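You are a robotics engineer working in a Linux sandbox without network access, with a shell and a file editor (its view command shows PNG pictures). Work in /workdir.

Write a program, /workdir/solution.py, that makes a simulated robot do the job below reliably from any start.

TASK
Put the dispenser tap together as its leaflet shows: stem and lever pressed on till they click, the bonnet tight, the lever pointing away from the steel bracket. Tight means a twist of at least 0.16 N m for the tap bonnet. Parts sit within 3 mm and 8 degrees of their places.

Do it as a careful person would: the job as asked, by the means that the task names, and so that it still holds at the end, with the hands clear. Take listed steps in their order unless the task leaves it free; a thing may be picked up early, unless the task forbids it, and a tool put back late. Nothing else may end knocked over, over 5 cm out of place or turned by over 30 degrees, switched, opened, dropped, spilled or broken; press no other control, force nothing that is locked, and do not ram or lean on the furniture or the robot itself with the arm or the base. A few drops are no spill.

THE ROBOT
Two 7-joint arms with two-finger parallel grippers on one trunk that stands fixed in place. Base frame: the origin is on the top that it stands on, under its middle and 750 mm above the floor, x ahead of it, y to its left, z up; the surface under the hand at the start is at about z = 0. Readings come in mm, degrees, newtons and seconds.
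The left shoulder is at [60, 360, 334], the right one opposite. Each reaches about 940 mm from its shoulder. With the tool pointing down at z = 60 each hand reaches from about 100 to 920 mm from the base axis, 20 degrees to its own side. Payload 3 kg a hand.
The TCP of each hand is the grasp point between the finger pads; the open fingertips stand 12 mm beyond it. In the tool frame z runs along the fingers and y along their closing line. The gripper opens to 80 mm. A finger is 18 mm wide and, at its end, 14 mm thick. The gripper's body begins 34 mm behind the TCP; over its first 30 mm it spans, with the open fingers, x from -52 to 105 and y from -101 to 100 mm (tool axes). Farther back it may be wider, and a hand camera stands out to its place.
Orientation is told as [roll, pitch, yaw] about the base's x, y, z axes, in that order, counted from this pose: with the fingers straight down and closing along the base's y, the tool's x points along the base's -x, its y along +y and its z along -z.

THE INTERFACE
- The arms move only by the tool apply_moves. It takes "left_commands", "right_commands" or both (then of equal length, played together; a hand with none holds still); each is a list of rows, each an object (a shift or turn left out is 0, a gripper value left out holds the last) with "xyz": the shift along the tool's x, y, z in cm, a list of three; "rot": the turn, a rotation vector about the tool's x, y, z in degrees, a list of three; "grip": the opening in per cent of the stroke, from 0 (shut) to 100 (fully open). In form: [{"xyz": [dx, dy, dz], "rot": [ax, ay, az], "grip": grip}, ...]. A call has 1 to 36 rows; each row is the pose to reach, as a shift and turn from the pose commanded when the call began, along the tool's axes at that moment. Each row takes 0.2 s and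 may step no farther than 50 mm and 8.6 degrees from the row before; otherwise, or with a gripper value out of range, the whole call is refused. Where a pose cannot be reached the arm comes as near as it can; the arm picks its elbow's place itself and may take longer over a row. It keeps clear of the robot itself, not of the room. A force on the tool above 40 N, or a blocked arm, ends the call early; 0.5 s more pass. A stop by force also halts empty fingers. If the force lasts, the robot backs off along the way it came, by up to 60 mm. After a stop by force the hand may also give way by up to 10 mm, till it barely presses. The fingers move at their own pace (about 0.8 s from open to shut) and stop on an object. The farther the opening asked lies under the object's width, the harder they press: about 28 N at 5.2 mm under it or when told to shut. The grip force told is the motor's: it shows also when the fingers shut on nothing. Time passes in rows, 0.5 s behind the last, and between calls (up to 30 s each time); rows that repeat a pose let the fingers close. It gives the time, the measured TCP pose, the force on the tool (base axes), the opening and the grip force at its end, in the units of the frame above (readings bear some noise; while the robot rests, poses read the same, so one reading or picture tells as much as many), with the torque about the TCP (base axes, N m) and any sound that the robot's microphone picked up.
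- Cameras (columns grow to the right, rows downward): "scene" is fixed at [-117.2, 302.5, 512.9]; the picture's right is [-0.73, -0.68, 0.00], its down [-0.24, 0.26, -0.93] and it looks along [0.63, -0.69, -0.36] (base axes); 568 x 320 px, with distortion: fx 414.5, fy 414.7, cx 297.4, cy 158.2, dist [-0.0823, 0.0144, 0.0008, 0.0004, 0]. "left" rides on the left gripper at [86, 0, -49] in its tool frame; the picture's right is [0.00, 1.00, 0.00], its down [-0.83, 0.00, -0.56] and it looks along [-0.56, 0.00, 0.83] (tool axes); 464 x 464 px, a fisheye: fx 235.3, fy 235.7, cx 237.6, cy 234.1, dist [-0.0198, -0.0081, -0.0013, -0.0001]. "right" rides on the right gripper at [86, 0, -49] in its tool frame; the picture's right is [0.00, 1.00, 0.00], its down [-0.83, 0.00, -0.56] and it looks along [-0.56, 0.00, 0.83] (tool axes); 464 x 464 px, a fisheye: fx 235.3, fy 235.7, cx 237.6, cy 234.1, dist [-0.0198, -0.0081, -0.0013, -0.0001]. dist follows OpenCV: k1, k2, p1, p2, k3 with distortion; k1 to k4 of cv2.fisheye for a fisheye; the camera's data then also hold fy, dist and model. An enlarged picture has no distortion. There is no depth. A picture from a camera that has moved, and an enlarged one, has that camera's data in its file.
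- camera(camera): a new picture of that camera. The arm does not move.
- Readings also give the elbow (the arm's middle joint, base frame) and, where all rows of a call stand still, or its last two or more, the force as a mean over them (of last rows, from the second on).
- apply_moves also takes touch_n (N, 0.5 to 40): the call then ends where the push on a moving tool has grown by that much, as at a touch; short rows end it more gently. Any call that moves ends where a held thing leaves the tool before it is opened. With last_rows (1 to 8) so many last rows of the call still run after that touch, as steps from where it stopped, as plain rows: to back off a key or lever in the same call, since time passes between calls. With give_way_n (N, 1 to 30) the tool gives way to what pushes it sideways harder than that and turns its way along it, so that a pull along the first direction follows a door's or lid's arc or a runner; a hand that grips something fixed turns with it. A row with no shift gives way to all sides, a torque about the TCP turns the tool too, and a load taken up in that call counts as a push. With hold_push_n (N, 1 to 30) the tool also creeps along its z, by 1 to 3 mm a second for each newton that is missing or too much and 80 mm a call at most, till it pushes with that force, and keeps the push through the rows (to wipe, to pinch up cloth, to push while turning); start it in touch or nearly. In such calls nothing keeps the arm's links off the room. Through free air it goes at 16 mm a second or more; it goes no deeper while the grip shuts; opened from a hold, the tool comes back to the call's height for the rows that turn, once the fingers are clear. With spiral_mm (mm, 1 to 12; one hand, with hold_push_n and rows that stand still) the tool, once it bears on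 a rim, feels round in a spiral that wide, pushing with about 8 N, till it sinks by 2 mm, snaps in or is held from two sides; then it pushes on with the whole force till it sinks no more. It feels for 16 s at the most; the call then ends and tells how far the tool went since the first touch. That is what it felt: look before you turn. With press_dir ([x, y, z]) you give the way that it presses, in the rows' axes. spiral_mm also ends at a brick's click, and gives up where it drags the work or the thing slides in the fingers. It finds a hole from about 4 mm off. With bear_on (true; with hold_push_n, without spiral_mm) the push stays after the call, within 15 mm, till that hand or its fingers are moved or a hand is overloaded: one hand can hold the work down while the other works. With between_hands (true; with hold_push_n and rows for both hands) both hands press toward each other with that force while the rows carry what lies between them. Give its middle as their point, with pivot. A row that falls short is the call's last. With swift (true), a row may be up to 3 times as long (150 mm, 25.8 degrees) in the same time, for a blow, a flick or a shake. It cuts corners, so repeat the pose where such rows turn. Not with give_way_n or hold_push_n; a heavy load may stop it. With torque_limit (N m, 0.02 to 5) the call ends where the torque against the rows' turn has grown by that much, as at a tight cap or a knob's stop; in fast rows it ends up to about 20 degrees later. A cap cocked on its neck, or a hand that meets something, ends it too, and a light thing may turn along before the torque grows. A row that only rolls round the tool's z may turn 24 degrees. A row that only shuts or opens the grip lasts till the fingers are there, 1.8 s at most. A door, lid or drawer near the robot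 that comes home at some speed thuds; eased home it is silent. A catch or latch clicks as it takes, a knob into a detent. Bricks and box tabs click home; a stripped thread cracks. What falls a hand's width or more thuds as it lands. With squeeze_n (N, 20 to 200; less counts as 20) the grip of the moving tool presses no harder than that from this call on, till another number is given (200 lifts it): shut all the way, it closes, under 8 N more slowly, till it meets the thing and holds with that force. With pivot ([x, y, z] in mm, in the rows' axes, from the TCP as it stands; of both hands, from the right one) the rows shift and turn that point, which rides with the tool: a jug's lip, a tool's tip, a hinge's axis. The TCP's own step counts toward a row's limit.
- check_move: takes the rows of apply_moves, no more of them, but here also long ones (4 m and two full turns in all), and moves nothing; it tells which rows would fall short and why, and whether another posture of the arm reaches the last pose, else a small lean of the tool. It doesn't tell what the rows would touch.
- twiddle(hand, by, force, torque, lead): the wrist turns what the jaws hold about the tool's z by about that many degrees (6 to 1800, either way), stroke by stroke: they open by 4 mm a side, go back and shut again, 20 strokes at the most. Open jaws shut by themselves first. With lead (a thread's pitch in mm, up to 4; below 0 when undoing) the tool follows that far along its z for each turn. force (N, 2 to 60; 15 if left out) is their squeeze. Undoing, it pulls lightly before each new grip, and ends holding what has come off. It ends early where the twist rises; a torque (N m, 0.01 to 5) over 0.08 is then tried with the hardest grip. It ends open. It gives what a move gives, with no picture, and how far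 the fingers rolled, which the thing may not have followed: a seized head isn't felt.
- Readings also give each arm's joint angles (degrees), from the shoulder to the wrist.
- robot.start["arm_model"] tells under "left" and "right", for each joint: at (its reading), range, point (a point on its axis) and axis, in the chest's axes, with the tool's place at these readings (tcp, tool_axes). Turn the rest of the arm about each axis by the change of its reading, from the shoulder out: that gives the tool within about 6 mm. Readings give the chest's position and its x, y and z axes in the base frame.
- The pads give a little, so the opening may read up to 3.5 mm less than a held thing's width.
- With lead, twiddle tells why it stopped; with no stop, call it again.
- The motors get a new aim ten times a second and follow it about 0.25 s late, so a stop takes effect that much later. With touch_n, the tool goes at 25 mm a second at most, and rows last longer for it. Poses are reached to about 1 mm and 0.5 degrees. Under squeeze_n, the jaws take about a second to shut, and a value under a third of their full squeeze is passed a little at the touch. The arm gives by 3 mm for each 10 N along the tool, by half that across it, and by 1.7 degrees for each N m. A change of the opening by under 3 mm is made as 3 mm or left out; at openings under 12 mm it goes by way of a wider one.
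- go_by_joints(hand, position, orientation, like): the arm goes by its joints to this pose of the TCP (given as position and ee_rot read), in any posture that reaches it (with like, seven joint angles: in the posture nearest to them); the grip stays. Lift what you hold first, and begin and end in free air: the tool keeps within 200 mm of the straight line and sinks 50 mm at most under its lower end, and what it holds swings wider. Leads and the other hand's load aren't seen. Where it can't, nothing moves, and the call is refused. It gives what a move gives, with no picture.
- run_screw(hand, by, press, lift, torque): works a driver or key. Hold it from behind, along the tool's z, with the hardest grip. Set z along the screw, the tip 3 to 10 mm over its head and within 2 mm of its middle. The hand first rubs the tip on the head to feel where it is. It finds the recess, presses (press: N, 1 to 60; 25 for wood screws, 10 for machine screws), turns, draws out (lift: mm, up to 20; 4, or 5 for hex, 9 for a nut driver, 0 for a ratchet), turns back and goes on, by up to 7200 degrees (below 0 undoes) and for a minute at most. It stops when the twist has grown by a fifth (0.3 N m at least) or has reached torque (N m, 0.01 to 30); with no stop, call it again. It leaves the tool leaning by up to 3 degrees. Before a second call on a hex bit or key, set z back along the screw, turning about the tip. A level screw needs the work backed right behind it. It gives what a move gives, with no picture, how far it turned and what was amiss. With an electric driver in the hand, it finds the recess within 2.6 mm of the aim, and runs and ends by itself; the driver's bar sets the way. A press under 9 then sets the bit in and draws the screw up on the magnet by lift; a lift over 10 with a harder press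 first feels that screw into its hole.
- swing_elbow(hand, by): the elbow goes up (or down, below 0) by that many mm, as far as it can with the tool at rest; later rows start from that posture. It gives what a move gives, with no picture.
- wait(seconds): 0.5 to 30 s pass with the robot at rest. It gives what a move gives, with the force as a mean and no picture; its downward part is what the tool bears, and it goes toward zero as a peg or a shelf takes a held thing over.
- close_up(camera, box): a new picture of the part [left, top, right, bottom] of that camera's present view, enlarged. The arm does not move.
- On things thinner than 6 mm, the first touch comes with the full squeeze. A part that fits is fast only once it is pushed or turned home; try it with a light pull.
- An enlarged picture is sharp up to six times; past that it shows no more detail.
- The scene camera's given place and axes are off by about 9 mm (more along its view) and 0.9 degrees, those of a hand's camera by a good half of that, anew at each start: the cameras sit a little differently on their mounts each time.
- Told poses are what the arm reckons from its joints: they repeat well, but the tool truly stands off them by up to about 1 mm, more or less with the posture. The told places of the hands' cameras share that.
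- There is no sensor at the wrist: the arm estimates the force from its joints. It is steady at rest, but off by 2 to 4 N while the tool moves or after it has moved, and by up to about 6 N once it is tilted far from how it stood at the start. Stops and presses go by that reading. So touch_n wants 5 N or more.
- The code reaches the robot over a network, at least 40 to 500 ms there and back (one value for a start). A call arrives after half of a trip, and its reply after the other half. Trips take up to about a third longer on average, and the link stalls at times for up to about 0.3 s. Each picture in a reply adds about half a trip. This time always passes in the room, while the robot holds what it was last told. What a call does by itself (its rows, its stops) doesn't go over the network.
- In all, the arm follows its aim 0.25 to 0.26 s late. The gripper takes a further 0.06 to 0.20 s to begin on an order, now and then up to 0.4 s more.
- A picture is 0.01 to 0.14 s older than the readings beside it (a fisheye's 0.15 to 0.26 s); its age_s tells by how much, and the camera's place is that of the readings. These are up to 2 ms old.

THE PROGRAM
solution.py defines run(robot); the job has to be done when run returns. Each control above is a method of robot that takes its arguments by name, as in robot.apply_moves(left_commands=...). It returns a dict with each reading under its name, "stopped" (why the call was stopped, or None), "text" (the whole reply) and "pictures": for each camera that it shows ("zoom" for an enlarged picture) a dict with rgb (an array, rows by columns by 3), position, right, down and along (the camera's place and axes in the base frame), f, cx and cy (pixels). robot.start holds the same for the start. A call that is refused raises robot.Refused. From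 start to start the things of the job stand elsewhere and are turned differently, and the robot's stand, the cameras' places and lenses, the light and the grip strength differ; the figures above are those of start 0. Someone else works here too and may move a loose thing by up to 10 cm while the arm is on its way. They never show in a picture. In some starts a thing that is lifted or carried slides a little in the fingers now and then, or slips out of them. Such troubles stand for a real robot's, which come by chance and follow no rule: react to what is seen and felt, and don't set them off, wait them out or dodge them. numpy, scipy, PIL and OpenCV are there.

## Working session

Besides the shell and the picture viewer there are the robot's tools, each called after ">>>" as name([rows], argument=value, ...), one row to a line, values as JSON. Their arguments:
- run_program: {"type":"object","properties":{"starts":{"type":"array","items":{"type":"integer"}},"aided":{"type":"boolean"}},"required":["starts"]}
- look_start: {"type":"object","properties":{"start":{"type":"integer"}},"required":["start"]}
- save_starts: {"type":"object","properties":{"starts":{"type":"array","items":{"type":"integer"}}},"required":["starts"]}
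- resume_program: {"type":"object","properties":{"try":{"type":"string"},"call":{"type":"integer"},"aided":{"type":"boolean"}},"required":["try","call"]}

Start 0 reads:
clock: 0.0
left_position: [555.5, -69.0, 294.9]
left_ee_rot: [0.0, 0.0, 0.1]
left_wrist_force: [0.0, 0.0, 0.0]
left_torque: [0.0, 0.0, 0.0]
left_opening: 80.0
left_grip_force: 0.0
left_joint angles: [37.7, 20.5, 3.6, 96.4, -1.4, 63.3, 41.8]
left_elbow: [205.0, 240.9, 601.1]
right_position: [330.6, -496.8, 289.6]
right_ee_rot: [0.0, -0.1, 0.1]
right_wrist_force: [0.0, 0.0, 0.0]
right_torque: [0.0, 0.0, 0.0]
right_opening: 80.0
right_grip_force: 0.0
right_joint angles: [0.6, -48.3, -27.6, 163.1, -22.7, 63.5, -8.1]
right_elbow: [-127.0, -399.9, 599.0]
chest position: [0.1, -0.1, 334.0]
chest axes: [[1.0, 0.0004, 0.0], [-0.0004, 1.0, 0.0], [0.0, 0.0, 1.0]]
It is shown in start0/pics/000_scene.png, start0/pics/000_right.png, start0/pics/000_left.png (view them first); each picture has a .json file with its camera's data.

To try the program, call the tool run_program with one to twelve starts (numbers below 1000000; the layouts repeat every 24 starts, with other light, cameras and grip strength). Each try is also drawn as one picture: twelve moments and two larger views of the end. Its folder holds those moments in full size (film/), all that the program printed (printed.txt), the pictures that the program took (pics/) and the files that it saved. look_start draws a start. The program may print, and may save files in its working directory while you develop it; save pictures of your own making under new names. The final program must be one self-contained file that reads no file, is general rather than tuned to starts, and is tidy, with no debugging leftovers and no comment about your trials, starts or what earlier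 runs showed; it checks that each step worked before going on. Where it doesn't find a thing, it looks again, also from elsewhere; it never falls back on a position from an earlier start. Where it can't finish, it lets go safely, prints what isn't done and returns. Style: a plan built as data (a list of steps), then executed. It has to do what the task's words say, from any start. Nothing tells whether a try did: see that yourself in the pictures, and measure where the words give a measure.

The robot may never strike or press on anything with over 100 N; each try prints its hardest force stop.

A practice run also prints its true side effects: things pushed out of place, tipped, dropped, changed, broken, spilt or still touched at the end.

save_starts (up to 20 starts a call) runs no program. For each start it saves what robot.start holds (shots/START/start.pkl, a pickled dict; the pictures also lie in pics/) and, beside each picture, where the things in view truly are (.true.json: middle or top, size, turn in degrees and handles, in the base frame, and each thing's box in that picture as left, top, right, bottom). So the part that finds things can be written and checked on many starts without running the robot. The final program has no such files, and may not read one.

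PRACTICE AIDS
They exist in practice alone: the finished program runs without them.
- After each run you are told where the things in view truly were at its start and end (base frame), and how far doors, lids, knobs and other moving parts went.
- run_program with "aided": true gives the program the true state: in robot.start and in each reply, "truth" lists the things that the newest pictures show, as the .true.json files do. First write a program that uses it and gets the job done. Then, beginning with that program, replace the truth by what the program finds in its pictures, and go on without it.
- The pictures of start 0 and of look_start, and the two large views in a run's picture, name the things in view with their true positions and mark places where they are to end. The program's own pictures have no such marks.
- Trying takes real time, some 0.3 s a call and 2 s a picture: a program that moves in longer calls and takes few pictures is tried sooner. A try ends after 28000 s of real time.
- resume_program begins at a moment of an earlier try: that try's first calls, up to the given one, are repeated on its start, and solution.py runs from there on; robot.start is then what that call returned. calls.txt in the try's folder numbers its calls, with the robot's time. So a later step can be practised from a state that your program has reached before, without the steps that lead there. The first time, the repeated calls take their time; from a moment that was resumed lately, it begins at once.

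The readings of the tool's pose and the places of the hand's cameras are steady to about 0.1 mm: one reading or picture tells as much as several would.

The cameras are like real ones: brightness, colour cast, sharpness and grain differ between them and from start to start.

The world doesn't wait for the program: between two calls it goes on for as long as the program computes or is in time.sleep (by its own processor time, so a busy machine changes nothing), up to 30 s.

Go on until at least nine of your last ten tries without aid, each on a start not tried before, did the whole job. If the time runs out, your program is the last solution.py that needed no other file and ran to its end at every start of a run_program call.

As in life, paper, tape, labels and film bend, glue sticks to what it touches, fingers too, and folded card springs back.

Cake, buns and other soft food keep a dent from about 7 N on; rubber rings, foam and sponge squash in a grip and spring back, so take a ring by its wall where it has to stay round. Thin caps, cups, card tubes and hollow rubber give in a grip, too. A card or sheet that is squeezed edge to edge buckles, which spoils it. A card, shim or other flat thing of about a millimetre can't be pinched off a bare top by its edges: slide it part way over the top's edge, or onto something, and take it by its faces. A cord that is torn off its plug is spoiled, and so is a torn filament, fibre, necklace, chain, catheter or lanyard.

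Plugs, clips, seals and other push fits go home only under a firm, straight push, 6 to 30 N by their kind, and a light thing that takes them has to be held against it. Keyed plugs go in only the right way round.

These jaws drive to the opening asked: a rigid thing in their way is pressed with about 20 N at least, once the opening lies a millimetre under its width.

```bash
cd /workdir; ls -laR . | head -50; cat start0/pics/*.json; nproc; free -g; python3 -c "import cv2, scipy, numpy; print(cv2.__version__, scipy.__version__, numpy.__version__)"
```

```text
.:
total 16
drwxr-xr-x  4 agent agent 4096 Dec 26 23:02 .
drwxr-xr-x 22 root  root  4096 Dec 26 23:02 ..
drwxr-xr-x  2 agent agent 4096 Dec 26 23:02 pics
drwxr-xr-x  3 agent agent 4096 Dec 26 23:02 start0

./pics:
total 8
drwxr-xr-x 2 agent agent 4096 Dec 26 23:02 .
drwxr-xr-x 4 agent agent 4096 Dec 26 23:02 ..

./start0:
total 12
drwxr-xr-x 3 agent agent 4096 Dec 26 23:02 .
drwxr-xr-x 4 agent agent 4096 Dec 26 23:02 ..
drwxr-xr-x 2 agent agent 4096 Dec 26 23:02 pics

./start0/pics:
total 972
drwxr-xr-x 2 agent agent   4096 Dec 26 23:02 .
drwxr-xr-x 3 agent agent   4096 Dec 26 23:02 ..
-rw-r--r-- 1 agent agent    268 Jan  1  1970 000_left.json
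-rw-r--r-- 1 agent agent 335002 Jan  1  1970 000_left.png
-rw-r--r-- 1 agent agent    269 Jan  1  1970 000_right.json
-rw-r--r-- 1 agent agent 339276 Jan  1  1970 000_right.png
-rw-r--r-- 1 agent agent    273 Jan  1  1970 000_scene.json
-rw-r--r-- 1 agent agent 295549 Jan  1  1970 000_scene.png
{"position": [469.8, -69.3, 344.0], "right": [-0.0011, 1.0, 0.0005], "down": [0.828, 0.0006, 0.5607], "along": [0.5607, 0.001, -0.828], "f": 235.3, "cx": 237.6, "cy": 234.1, "fy": 235.7, "dist": [-0.0198, -0.0081, -0.0013, -0.0001], "model": "fisheye", "age_s": 0.239}{"position": [243.1, -496.5, 338.6], "right": [-0.002, 1.0, 0.0005], "down": [0.8267, 0.0013, 0.5627], "along": [0.5627, 0.0015, -0.8267], "f": 235.3, "cx": 237.6, "cy": 234.1, "fy": 235.7, "dist": [-0.0198, -0.0081, -0.0013, -0.0001], "model": "fisheye", "age_s": 0.2}{"position": [-117.2, 302.5, 512.9], "right": [-0.7338, -0.6793, 0.0], "down": [-0.2436, 0.2632, -0.9335], "along": [0.6341, -0.685, -0.3586], "f": 414.5, "cx": 297.4, "cy": 158.2, "fy": 414.7, "dist": [-0.0823, 0.0144, 0.0008, 0.0004, 0], "model": "radial", "age_s": 0.11}2
               total        used        free      shared  buff/cache   available
Mem:               3           0           3           0           0           3
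Swap:              0           0           0
4.12.0 1.16.1 2.3.5
```

View /workdir/start0/pics/000_scene.png

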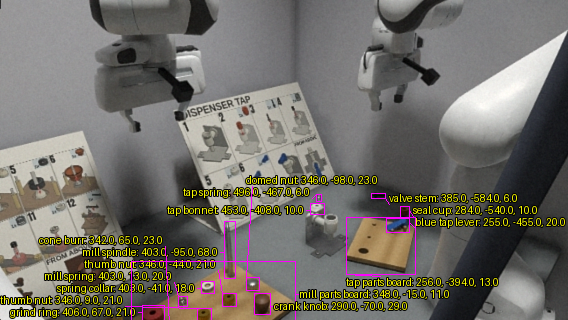

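View /workdir/start0/pics/000_right.png

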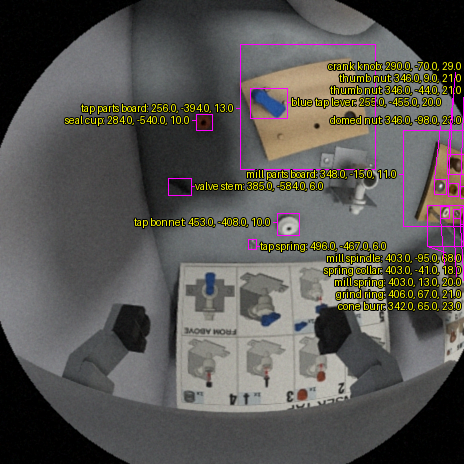

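View /workdir/start0/pics/000_left.png

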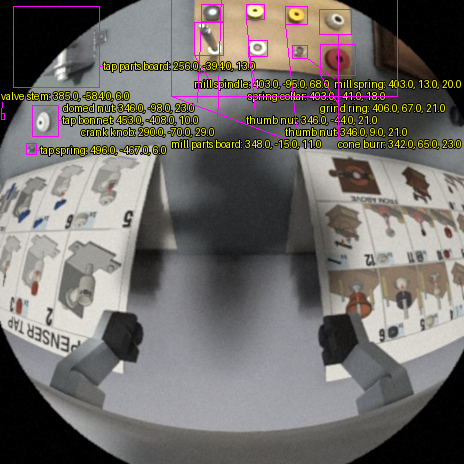

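>>> save_starts(starts=[0,1,2,3,4,5,6,7,8,9,10,11])

```text
shots/0: start.pkl, pics/000_scene.true.json, pics/000_right.true.json, pics/000_left.true.json
shots/1: start.pkl, pics/000_scene.true.json, pics/000_right.true.json, pics/000_left.true.json
shots/2: start.pkl, pics/000_scene.true.json, pics/000_right.true.json, pics/000_left.true.json
shots/3: start.pkl, pics/000_scene.true.json, pics/000_right.true.json, pics/000_left.true.json
shots/4: start.pkl, pics/000_scene.true.json, pics/000_right.true.json, pics/000_left.true.json
shots/5: start.pkl, pics/000_scene.true.json, pics/000_right.true.json, pics/000_left.true.json
shots/6: start.pkl, pics/000_scene.true.json, pics/000_right.true.json, pics/000_left.true.json
shots/7: start.pkl, pics/000_scene.true.json, pics/000_right.true.json, pics/000_left.true.json
shots/8: start.pkl, pics/000_scene.true.json, pics/000_right.true.json, pics/000_left.true.json
shots/9: start.pkl, pics/000_scene.true.json, pics/000_right.true.json, pics/000_left.true.json
shots/10: start.pkl, pics/000_scene.true.json, pics/000_right.true.json, pics/000_left.true.json
shots/11: start.pkl, pics/000_scene.true.json, pics/000_right.true.json, pics/000_left.true.json
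```

>>> look_start(start=1)

```text
clock: 0.0
left_position: [546.4, -23.9, 329.9]
left_ee_rot: [0.0, -0.1, 0.1]
left_wrist_force: [0.0, 0.0, 0.0]
left_torque: [0.0, 0.0, 0.0]
left_opening: 79.9
left_grip_force: 0.0
left_joint angles: [34.5, 12.5, 4.2, 102.6, -1.1, 64.8, 39.1]
left_elbow: [179.0, 271.0, 625.0]
right_position: [363.1, -500.0, 354.9]
right_ee_rot: [0.1, -0.1, 0.0]
right_wrist_force: [0.0, 0.0, 0.0]
right_torque: [0.0, 0.0, 0.0]
right_opening: 79.9
right_grip_force: 0.0
right_joint angles: [-23.6, -40.3, -1.2, 152.2, -0.7, 68.1, -24.1]
right_elbow: [-70.0, -305.1, 627.9]
chest position: [-0.0, -0.1, 334.0]
chest axes: [[1.0, 0.0004, 0.0], [-0.0004, 1.0, 0.0], [0.0, 0.0, 1.0]]
pictures: runs/002_start1/pics/000_scene.png, runs/002_start1/pics/000_right.png, runs/002_start1/pics/000_left.png
```

```bash
cd /workdir; ls -R shots/0 runs; cat shots/0/pics/000_right.true.json; echo; cat shots/0/pics/000_scene.true.json; python3 -c "
import pickle
d=pickle.load(open('shots/0/start.pkl','rb'))
for k,v in d.items():
    if k=='pictures':
        for c,p in v.items(): print(c,{a:(b if a!='rgb' else b.shape) for a,b in p.items()})
    else: print(k,repr(v))
"
```

```text
runs:
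002_start1

runs/002_start1:
pics

runs/002_start1/pics:
000_left.json
000_left.png
000_right.json
000_right.png
000_scene.json
000_scene.png

shots/0:
pics
start.pkl

shots/0/pics:
000_left.json
000_left.png
000_left.true.json
000_right.json
000_right.png
000_right.true.json
000_scene.json
000_scene.png
000_scene.true.json
{"time_s": 0.0, "things": [{"name": "seal cup", "centre": [284.0, -540.0, 10.0], "size": [20.0, 20.0, 20.0], "yaw": 161.0, "tilt": 0, "foot_top_z": [0.0, 20.0], "box": [196, 114, 212, 130]}, {"name": "tap spring", "centre": [496.0, -467.0, 6.0], "size": [14.0, 14.0, 12.0], "yaw": 37.0, "tilt": 0, "foot_top_z": [0.0, 12.0], "box": [248, 239, 256, 249]}, {"name": "valve stem", "centre": [385.0, -584.0, 6.0], "size": [15.0, 15.0, 39.0], "yaw": -176.0, "tilt": 98, "foot_top_z": [-5.0, 18.0], "box": [168, 178, 191, 195]}, {"name": "tap bonnet", "centre": [453.0, -408.0, 10.0], "size": [36.0, 36.0, 20.0], "yaw": -152.0, "tilt": 0, "foot_top_z": [0.0, 21.0], "box": [277, 213, 299, 235]}, {"name": "blue tap lever", "centre": [255.0, -455.0, 20.0], "size": [22.0, 49.0, 18.0], "yaw": 144.0, "tilt": 22, "foot_top_z": [2.0, 37.0], "box": [250, 88, 287, 118]}, {"name": "mill spindle", "centre": [403.0, -95.0, 68.0], "size": [16.0, 16.0, 128.0], "yaw": -90.0, "tilt": 0, "foot_top_z": [4.0, 132.0], "box": [427, 205, 463, 246]}, {"name": "tap parts board", "centre": [256.0, -394.0, 13.0], "size": [165.0, 120.0, 26.0], "yaw": -69.0, "tilt": 0, "foot_top_z": [0.0, 26.0], "box": [240, 44, 375, 169]}, {"name": "spring collar", "centre": [403.0, -41.0, 18.0], "size": [22.0, 22.0, 9.0], "yaw": -90.0, "tilt": 0, "foot_top_z": [14.0, 23.0], "box": [440, 206, 449, 218]}, {"name": "mill spring", "centre": [403.0, 13.0, 20.0], "size": [15.0, 15.0, 12.0], "yaw": -90.0, "tilt": 0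, "foot_top_z": [14.0, 26.0], "box": [453, 209, 460, 218]}, {"name": "grind ring", "centre": [406.0, 67.0, 21.0], "size": [34.0, 34.0, 14.0], "yaw": -90.0, "tilt": 0, "foot_top_z": [14.0, 28.0], "box": [460, 207, 472, 224]}, {"name": "domed nut", "centre": [346.0, -98.0, 23.0], "size": [24.0, 24.0, 17.0], "yaw": -90.0, "tilt": 0, "foot_top_z": [14.0, 31.0], "box": [434, 179, 446, 194]}, {"name": "thumb nut", "centre": [346.0, -44.0, 21.0], "size": [22.0, 22.0, 14.0], "yaw": -90.0, "tilt": 0, "foot_top_z": [14.0, 28.0], "box": [448, 183, 458, 196]}, {"name": "thumb nut", "centre": [346.0, 9.0, 21.0], "size": [22.0, 22.0, 14.0], "yaw": -90.0, "tilt": 0, "foot_top_z": [14.0, 28.0], "box": [460, 186, 469, 198]}, {"name": "mill parts board", "centre": [348.0, -15.0, 11.0], "size": [215.0, 170.0, 21.0], "yaw": -90.0, "tilt": 0, "foot_top_z": [0.0, 21.0], "box": [403, 130, 491, 226]}, {"name": "cone burr", "centre": [342.0, 65.0, 23.0], "size": [28.0, 28.0, 18.0], "yaw": -90.0, "tilt": 0, "foot_top_z": [14.0, 32.0], "box": [468, 185, 479, 200]}, {"name": "crank knob", "centre": [290.0, -70.0, 29.0], "size": [28.0, 28.0, 30.0], "yaw": -90.0, "tilt": 0, "foot_top_z": [14.0, 44.0], "box": [447, 154, 464, 174]}]}
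{"time_s": 0.0, "things": [{"name": "seal cup", "centre": [284.0, -540.0, 10.0], "size": [20.0, 20.0, 20.0], "yaw": 161.0, "tilt": 0, "foot_top_z": [0.0, 20.0], "box": [400, 206, 409, 217]}, {"name": "tap spring", "centre": [496.0, -467.0, 6.0], "size": [14.0, 14.0, 12.0], "yaw": 37.0, "tilt": 0, "foot_top_z": [0.0, 12.0], "box": [316, 194, 321, 201]}, {"name": "valve stem", "centre": [385.0, -584.0, 6.0], "size": [15.0, 15.0, 39.0], "yaw": -176.0, "tilt": 98, "foot_top_z": [-5.0, 18.0], "box": [371, 193, 385, 198]}, {"name": "tap bonnet", "centre": [453.0, -408.0, 10.0], "size": [36.0, 36.0, 20.0], "yaw": -152.0, "tilt": 0, "foot_top_z": [0.0, 21.0], "box": [310, 203, 324, 214]}, {"name": "blue tap lever", "centre": [255.0, -455.0, 20.0], "size": [22.0, 49.0, 18.0], "yaw": 144.0, "tilt": 22, "foot_top_z": [2.0, 37.0], "box": [386, 218, 409, 232]}, {"name": "mill spindle", "centre": [403.0, -95.0, 68.0], "size": [16.0, 16.0, 128.0], "yaw": -90.0, "tilt": 0, "foot_top_z": [4.0, 132.0], "box": [224, 221, 235, 278]}, {"name": "tap parts board", "centre": [256.0, -394.0, 13.0], "size": [165.0, 120.0, 26.0], "yaw": -69.0, "tilt": 0, "foot_top_z": [0.0, 26.0], "box": [346, 217, 415, 274]}, {"name": "spring collar", "centre": [403.0, -41.0, 18.0], "size": [22.0, 22.0, 9.0], "yaw": -90.0, "tilt": 0, "foot_top_z": [14.0, 23.0], "box": [201, 281, 214, 293]}, {"name": "mill spring", "centre": [403.0, 13.0, 20.0], "size": [15.0, 15.0, 12.0], "yaw": -90.0, "tilt": 0, "foot_top_z": [14.0, 26.0], "box": [178, 296, 187, 306]}, {"name": "grind ring", "centre": [406.0, 67.0, 21.0], "size": [34.0, 34.0, 14.0], "yaw": -90.0, "tilt": 0, "foot_top_z": [14.0, 28.0], "box": [142, 305, 164, 327]}, {"name": "domed nut", "centre": [346.0, -98.0, 23.0], "size": [24.0, 24.0, 17.0], "yaw": -90.0, "tilt":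 0, "foot_top_z": [14.0, 31.0], "box": [246, 277, 259, 290]}, {"name": "thumb nut", "centre": [346.0, -44.0, 21.0], "size": [22.0, 22.0, 14.0], "yaw": -90.0, "tilt": 0, "foot_top_z": [14.0, 28.0], "box": [222, 293, 236, 306]}, {"name": "thumb nut", "centre": [346.0, 9.0, 21.0], "size": [22.0, 22.0, 14.0], "yaw": -90.0, "tilt": 0, "foot_top_z": [14.0, 28.0], "box": [197, 308, 211, 322]}, {"name": "mill parts board", "centre": [348.0, -15.0, 11.0], "size": [215.0, 170.0, 21.0], "yaw": -90.0, "tilt": 0, "foot_top_z": [0.0, 21.0], "box": [131, 261, 295, 332]}, {"name": "cone burr", "centre": [342.0, 65.0, 23.0], "size": [28.0, 28.0, 18.0], "yaw": -90.0, "tilt": 0, "foot_top_z": [14.0, 32.0], "box": [169, 326, 183, 331]}, {"name": "crank knob", "centre": [290.0, -70.0, 29.0], "size": [28.0, 28.0, 30.0], "yaw": -90.0, "tilt": 0, "foot_top_z": [14.0, 44.0], "box": [254, 293, 270, 314]}]}stopped None
text 'clock: 0.0\nleft_position: [555.5, -69.0, 294.9]\nleft_ee_rot: [0.0, 0.0, 0.1]\nleft_wrist_force: [0.0, 0.0, 0.0]\nleft_torque: [0.0, 0.0, 0.0]\nleft_opening: 80.0\nleft_grip_force: 0.0\nleft_joint angles: [37.7, 20.5, 3.6, 96.4, -1.4, 63.3, 41.8]\nleft_elbow: [205.0, 240.9, 601.1]\nright_position: [330.6, -496.8, 289.6]\nright_ee_rot: [0.0, -0.1, 0.1]\nright_wrist_force: [0.0, 0.0, 0.0]\nright_torque: [0.0, 0.0, 0.0]\nright_opening: 80.0\nright_grip_force: 0.0\nright_joint angles: [0.6, -48.3, -27.6, 163.1, -22.7, 63.5, -8.1]\nright_elbow: [-127.0, -399.9, 599.0]\nchest position: [0.1, -0.1, 334.0]\nchest axes: [[1.0, 0.0004, 0.0], [-0.0004, 1.0, 0.0], [0.0, 0.0, 1.0]]'
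clock 0.0
left_position [555.5, -69.0, 294.9]
left_ee_rot [0.0, 0.0, 0.1]
left_wrist_force [0.0, 0.0, 0.0]
left_torque [0.0, 0.0, 0.0]
left_opening 80.0
left_grip_force 0.0
left_joint angles [37.7, 20.5, 3.6, 96.4, -1.4, 63.3, 41.8]
left_elbow [205.0, 240.9, 601.1]
right_position [330.6, -496.8, 289.6]
right_ee_rot [0.0, -0.1, 0.1]
right_wrist_force [0.0, 0.0, 0.0]
right_torque [0.0, 0.0, 0.0]
right_opening 80.0
right_grip_force 0.0
right_joint angles [0.6, -48.3, -27.6, 163.1, -22.7, 63.5, -8.1]
right_elbow [-127.0, -399.9, 599.0]
chest position [0.1, -0.1, 334.0]
chest axes [[1.0, 0.0004, 0.0], [-0.0004, 1.0, 0.0], [0.0, 0.0, 1.0]]
scene {'position': array([-117.2,  302.5,  512.9]), 'right': array([-0.7338, -0.6793,  0.    ]), 'down': array([-0.2436,  0.2632, -0.9335]), 'along': array([ 0.6341, -0.685 , -0.3586]), 'f': 414.5, 'cx': 297.4, 'cy': 158.2, 'fy': 414.7, 'dist': array([-0.0823,  0.0144,  0.0008,  0.0004,  0.    ]), 'model': 'radial', 'age_s': 0.11, 'rgb': (320, 568, 3)}
right {'position': array([ 243.1, -496.5,  338.6]), 'right': array([-2.e-03,  1.e+00,  5.e-04]), 'down': array([0.8267, 0.0013, 0.5627]), 'along': array([ 0.5627,  0.0015, -0.8267]), 'f': 235.3, 'cx': 237.6, 'cy': 234.1, 'fy': 235.7, 'dist': array([-0.0198, -0.0081, -0.0013, -0.0001]), 'model': 'fisheye', 'age_s': 0.2, 'rgb': (464, 464, 3)}
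left {'position': array([469.8, -69.3, 344. ]), 'right': array([-1.1e-03,  1.0e+00,  5.0e-04]), 'down': array([8.280e-01, 6.000e-04, 5.607e-01]), 'along': array([ 0.5607,  0.001 , -0.828 ]), 'f': 235.3, 'cx': 237.6, 'cy': 234.1, 'fy': 235.7, 'dist': array([-0.0198, -0.0081, -0.0013, -0.0001]), 'model': 'fisheye', 'age_s': 0.239, 'rgb': (464, 464, 3)}
arm_model {'left': {'at': [37.75, 20.45, 3.62, 96.35, -1.4, 63.26, 41.83], 'range': [[-164.0, 164.0], [-99.0, 99.0], [-164.0, 164.0], [6.0, 174.0], [-164.0, 164.0], [-33.0, 179.0], [-209.0, 119.0]], 'point': [[60.0, 360.0, 0.0], [60.0, 360.0, 0.0], [147.3, 292.4, 296.1], [205.1, 241.1, 267.4], [489.8, -10.6, 168.1], [489.8, -10.6, 168.1], [555.4, -69.2, 61.1]], 'axis': [[0.0, 0.0, -1.0], [0.6122, 0.7907, 0.0], [-0.2763, 0.2139, -0.937], [0.6578, 0.7529, -0.0221], [-0.6659, 0.5949, 0.4502], [0.6662, 0.7458, -0.0003], [0.0005, 0.0, 1.0]], 'slides': [False, False, False, False, False, False, False], 'tcp': [555.4, -69.2, -38.9], 'tool_axes': [[-1.0, -0.001, 0.0005], [-0.001, 1.0, 0.0], [-0.0005, 0.0, -1.0]]}, 'right': {'at': [0.65, -48.29, -27.64, 163.08, -22.71, 63.55, -8.13], 'range': [[-164.0, 164.0], [-99.0, 99.0], [-164.0, 164.0], [6.0, 174.0], [-164.0, 164.0], [-33.0, 179.0], [-209.0, 119.0]], 'point': [[60.0, -360.0, 0.0], [60.0, -360.0, 0.0], [-175.9, -362.7, 210.3], [-126.8, -400.4, 264.8], [242.9, -484.7, 162.5], [242.9, -484.7, 162.5], [330.2, -497.0, 55.7]], 'axis': [[0.0, 0.0, 1.0], [-0.0113, 0.9999, 0.0], [-0.7465, -0.0085, 0.6653], [0.2986, 0.8893, 0.3463], [0.8873, -0.125, -0.444], [0.1397, 0.9902, 0.0004], [0.0017, 0.0001, -1.0]], 'slides': [False, False, False, False, False, False, False], 'tcp': [330.4, -496.9, -44.3], 'tool_axes': [[-1.0, -0.0018, -0.0017], [-0.0018, 1.0, 0.0001], [0.0017, 0.0001, -1.0]]}}
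```

```bash
cd /workdir; mkdir -p v; python3 -c "
from PIL import Image
ims=[Image.open(f'shots/{i}/pics/000_scene.png') for i in range(12)]
W,H=ims[0].size
m=Image.new('RGB',(W*3,H*4))
for i,im in enumerate(ims): m.paste(im,((i%3)*W,(i//3)*H))
m.save('v/scenes.png')
ims=[Image.open(f'shots/{i}/pics/000_right.png') for i in range(12)]
W,H=ims[0].size
m=Image.new('RGB',(W*4,H*3))
for i,im in enumerate(ims): m.paste(im,((i%4)*W,(i//4)*H))
m.save('v/rights.png')
"
```

```text
(no output)
```

View /workdir/v/scenes.png

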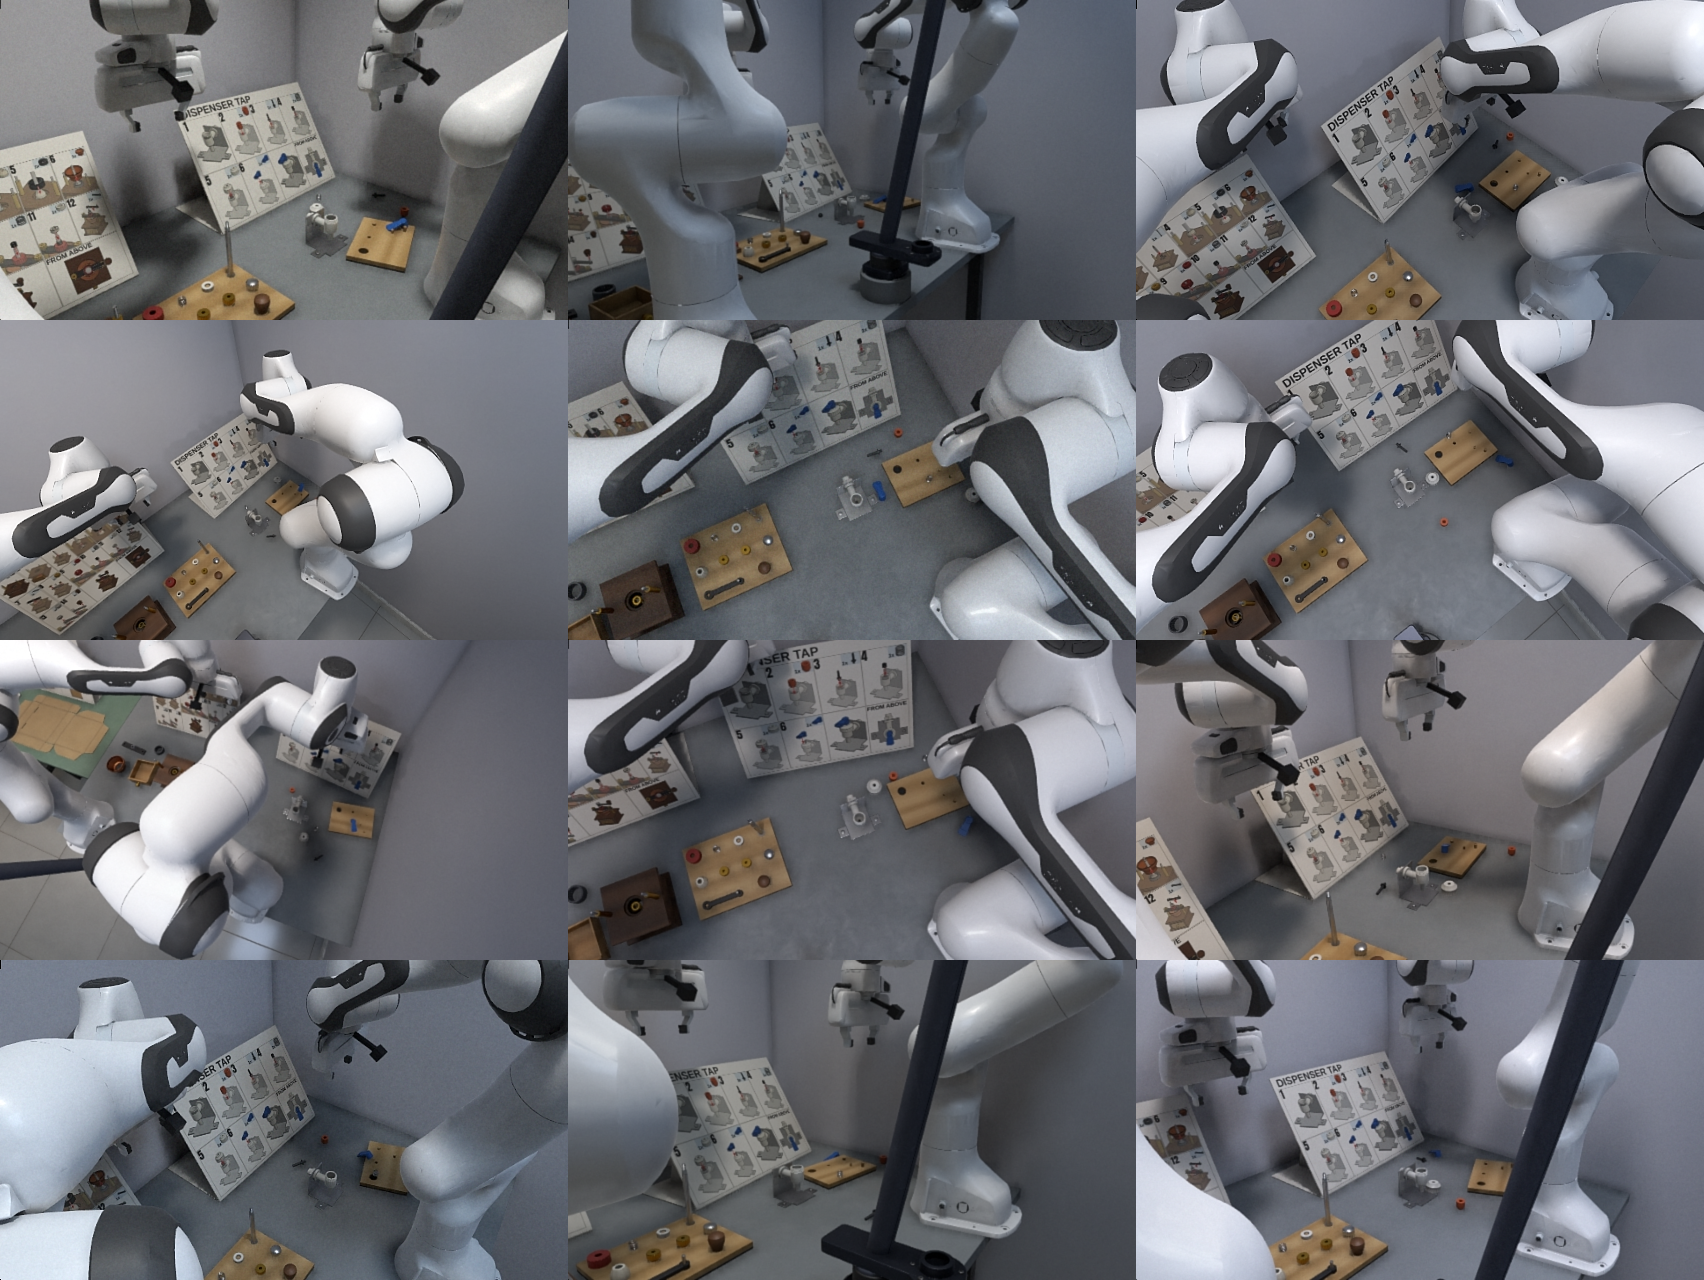

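View /workdir/v/rights.png

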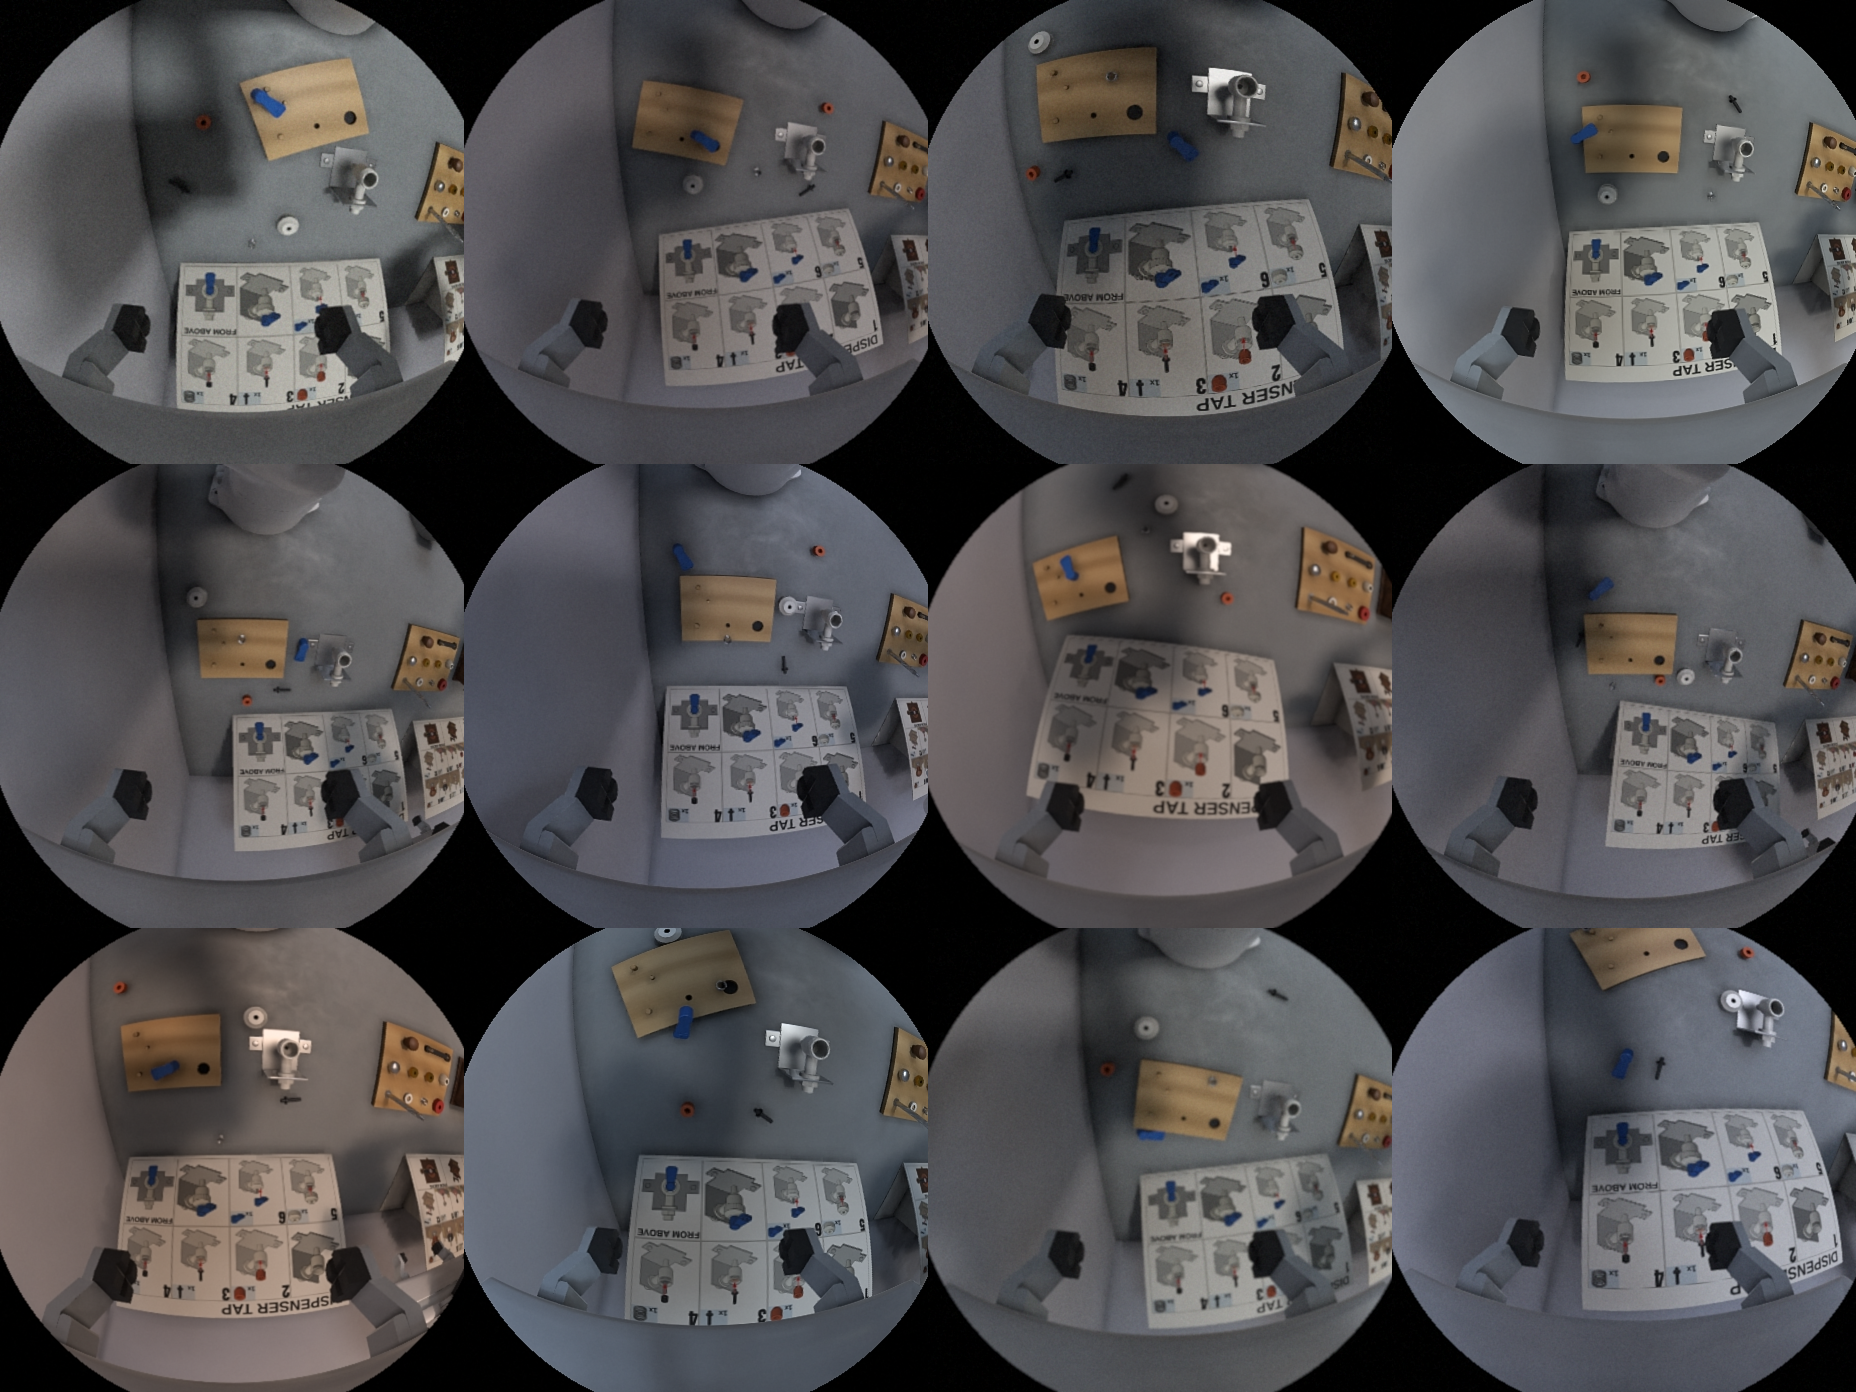

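>>> save_starts(starts=[12,13,14,15,16,17,18,19,20,21,22,23])

```text
shots/12: start.pkl, pics/000_scene.true.json, pics/000_right.true.json, pics/000_left.true.json
shots/13: start.pkl, pics/000_scene.true.json, pics/000_right.true.json, pics/000_left.true.json
shots/14: start.pkl, pics/000_scene.true.json, pics/000_right.true.json, pics/000_left.true.json
shots/15: start.pkl, pics/000_scene.true.json, pics/000_right.true.json, pics/000_left.true.json
shots/16: start.pkl, pics/000_scene.true.json, pics/000_right.true.json, pics/000_left.true.json
shots/17: start.pkl, pics/000_scene.true.json, pics/000_right.true.json, pics/000_left.true.json
shots/18: start.pkl, pics/000_scene.true.json, pics/000_right.true.json, pics/000_left.true.json
shots/19: start.pkl, pics/000_scene.true.json, pics/000_right.true.json, pics/000_left.true.json
shots/20: start.pkl, pics/000_scene.true.json, pics/000_right.true.json, pics/000_left.true.json
shots/21: start.pkl, pics/000_scene.true.json, pics/000_right.true.json, pics/000_left.true.json
shots/22: start.pkl, pics/000_scene.true.json, pics/000_right.true.json, pics/000_left.true.json
shots/23: start.pkl, pics/000_scene.true.json, pics/000_right.true.json, pics/000_left.true.json
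```

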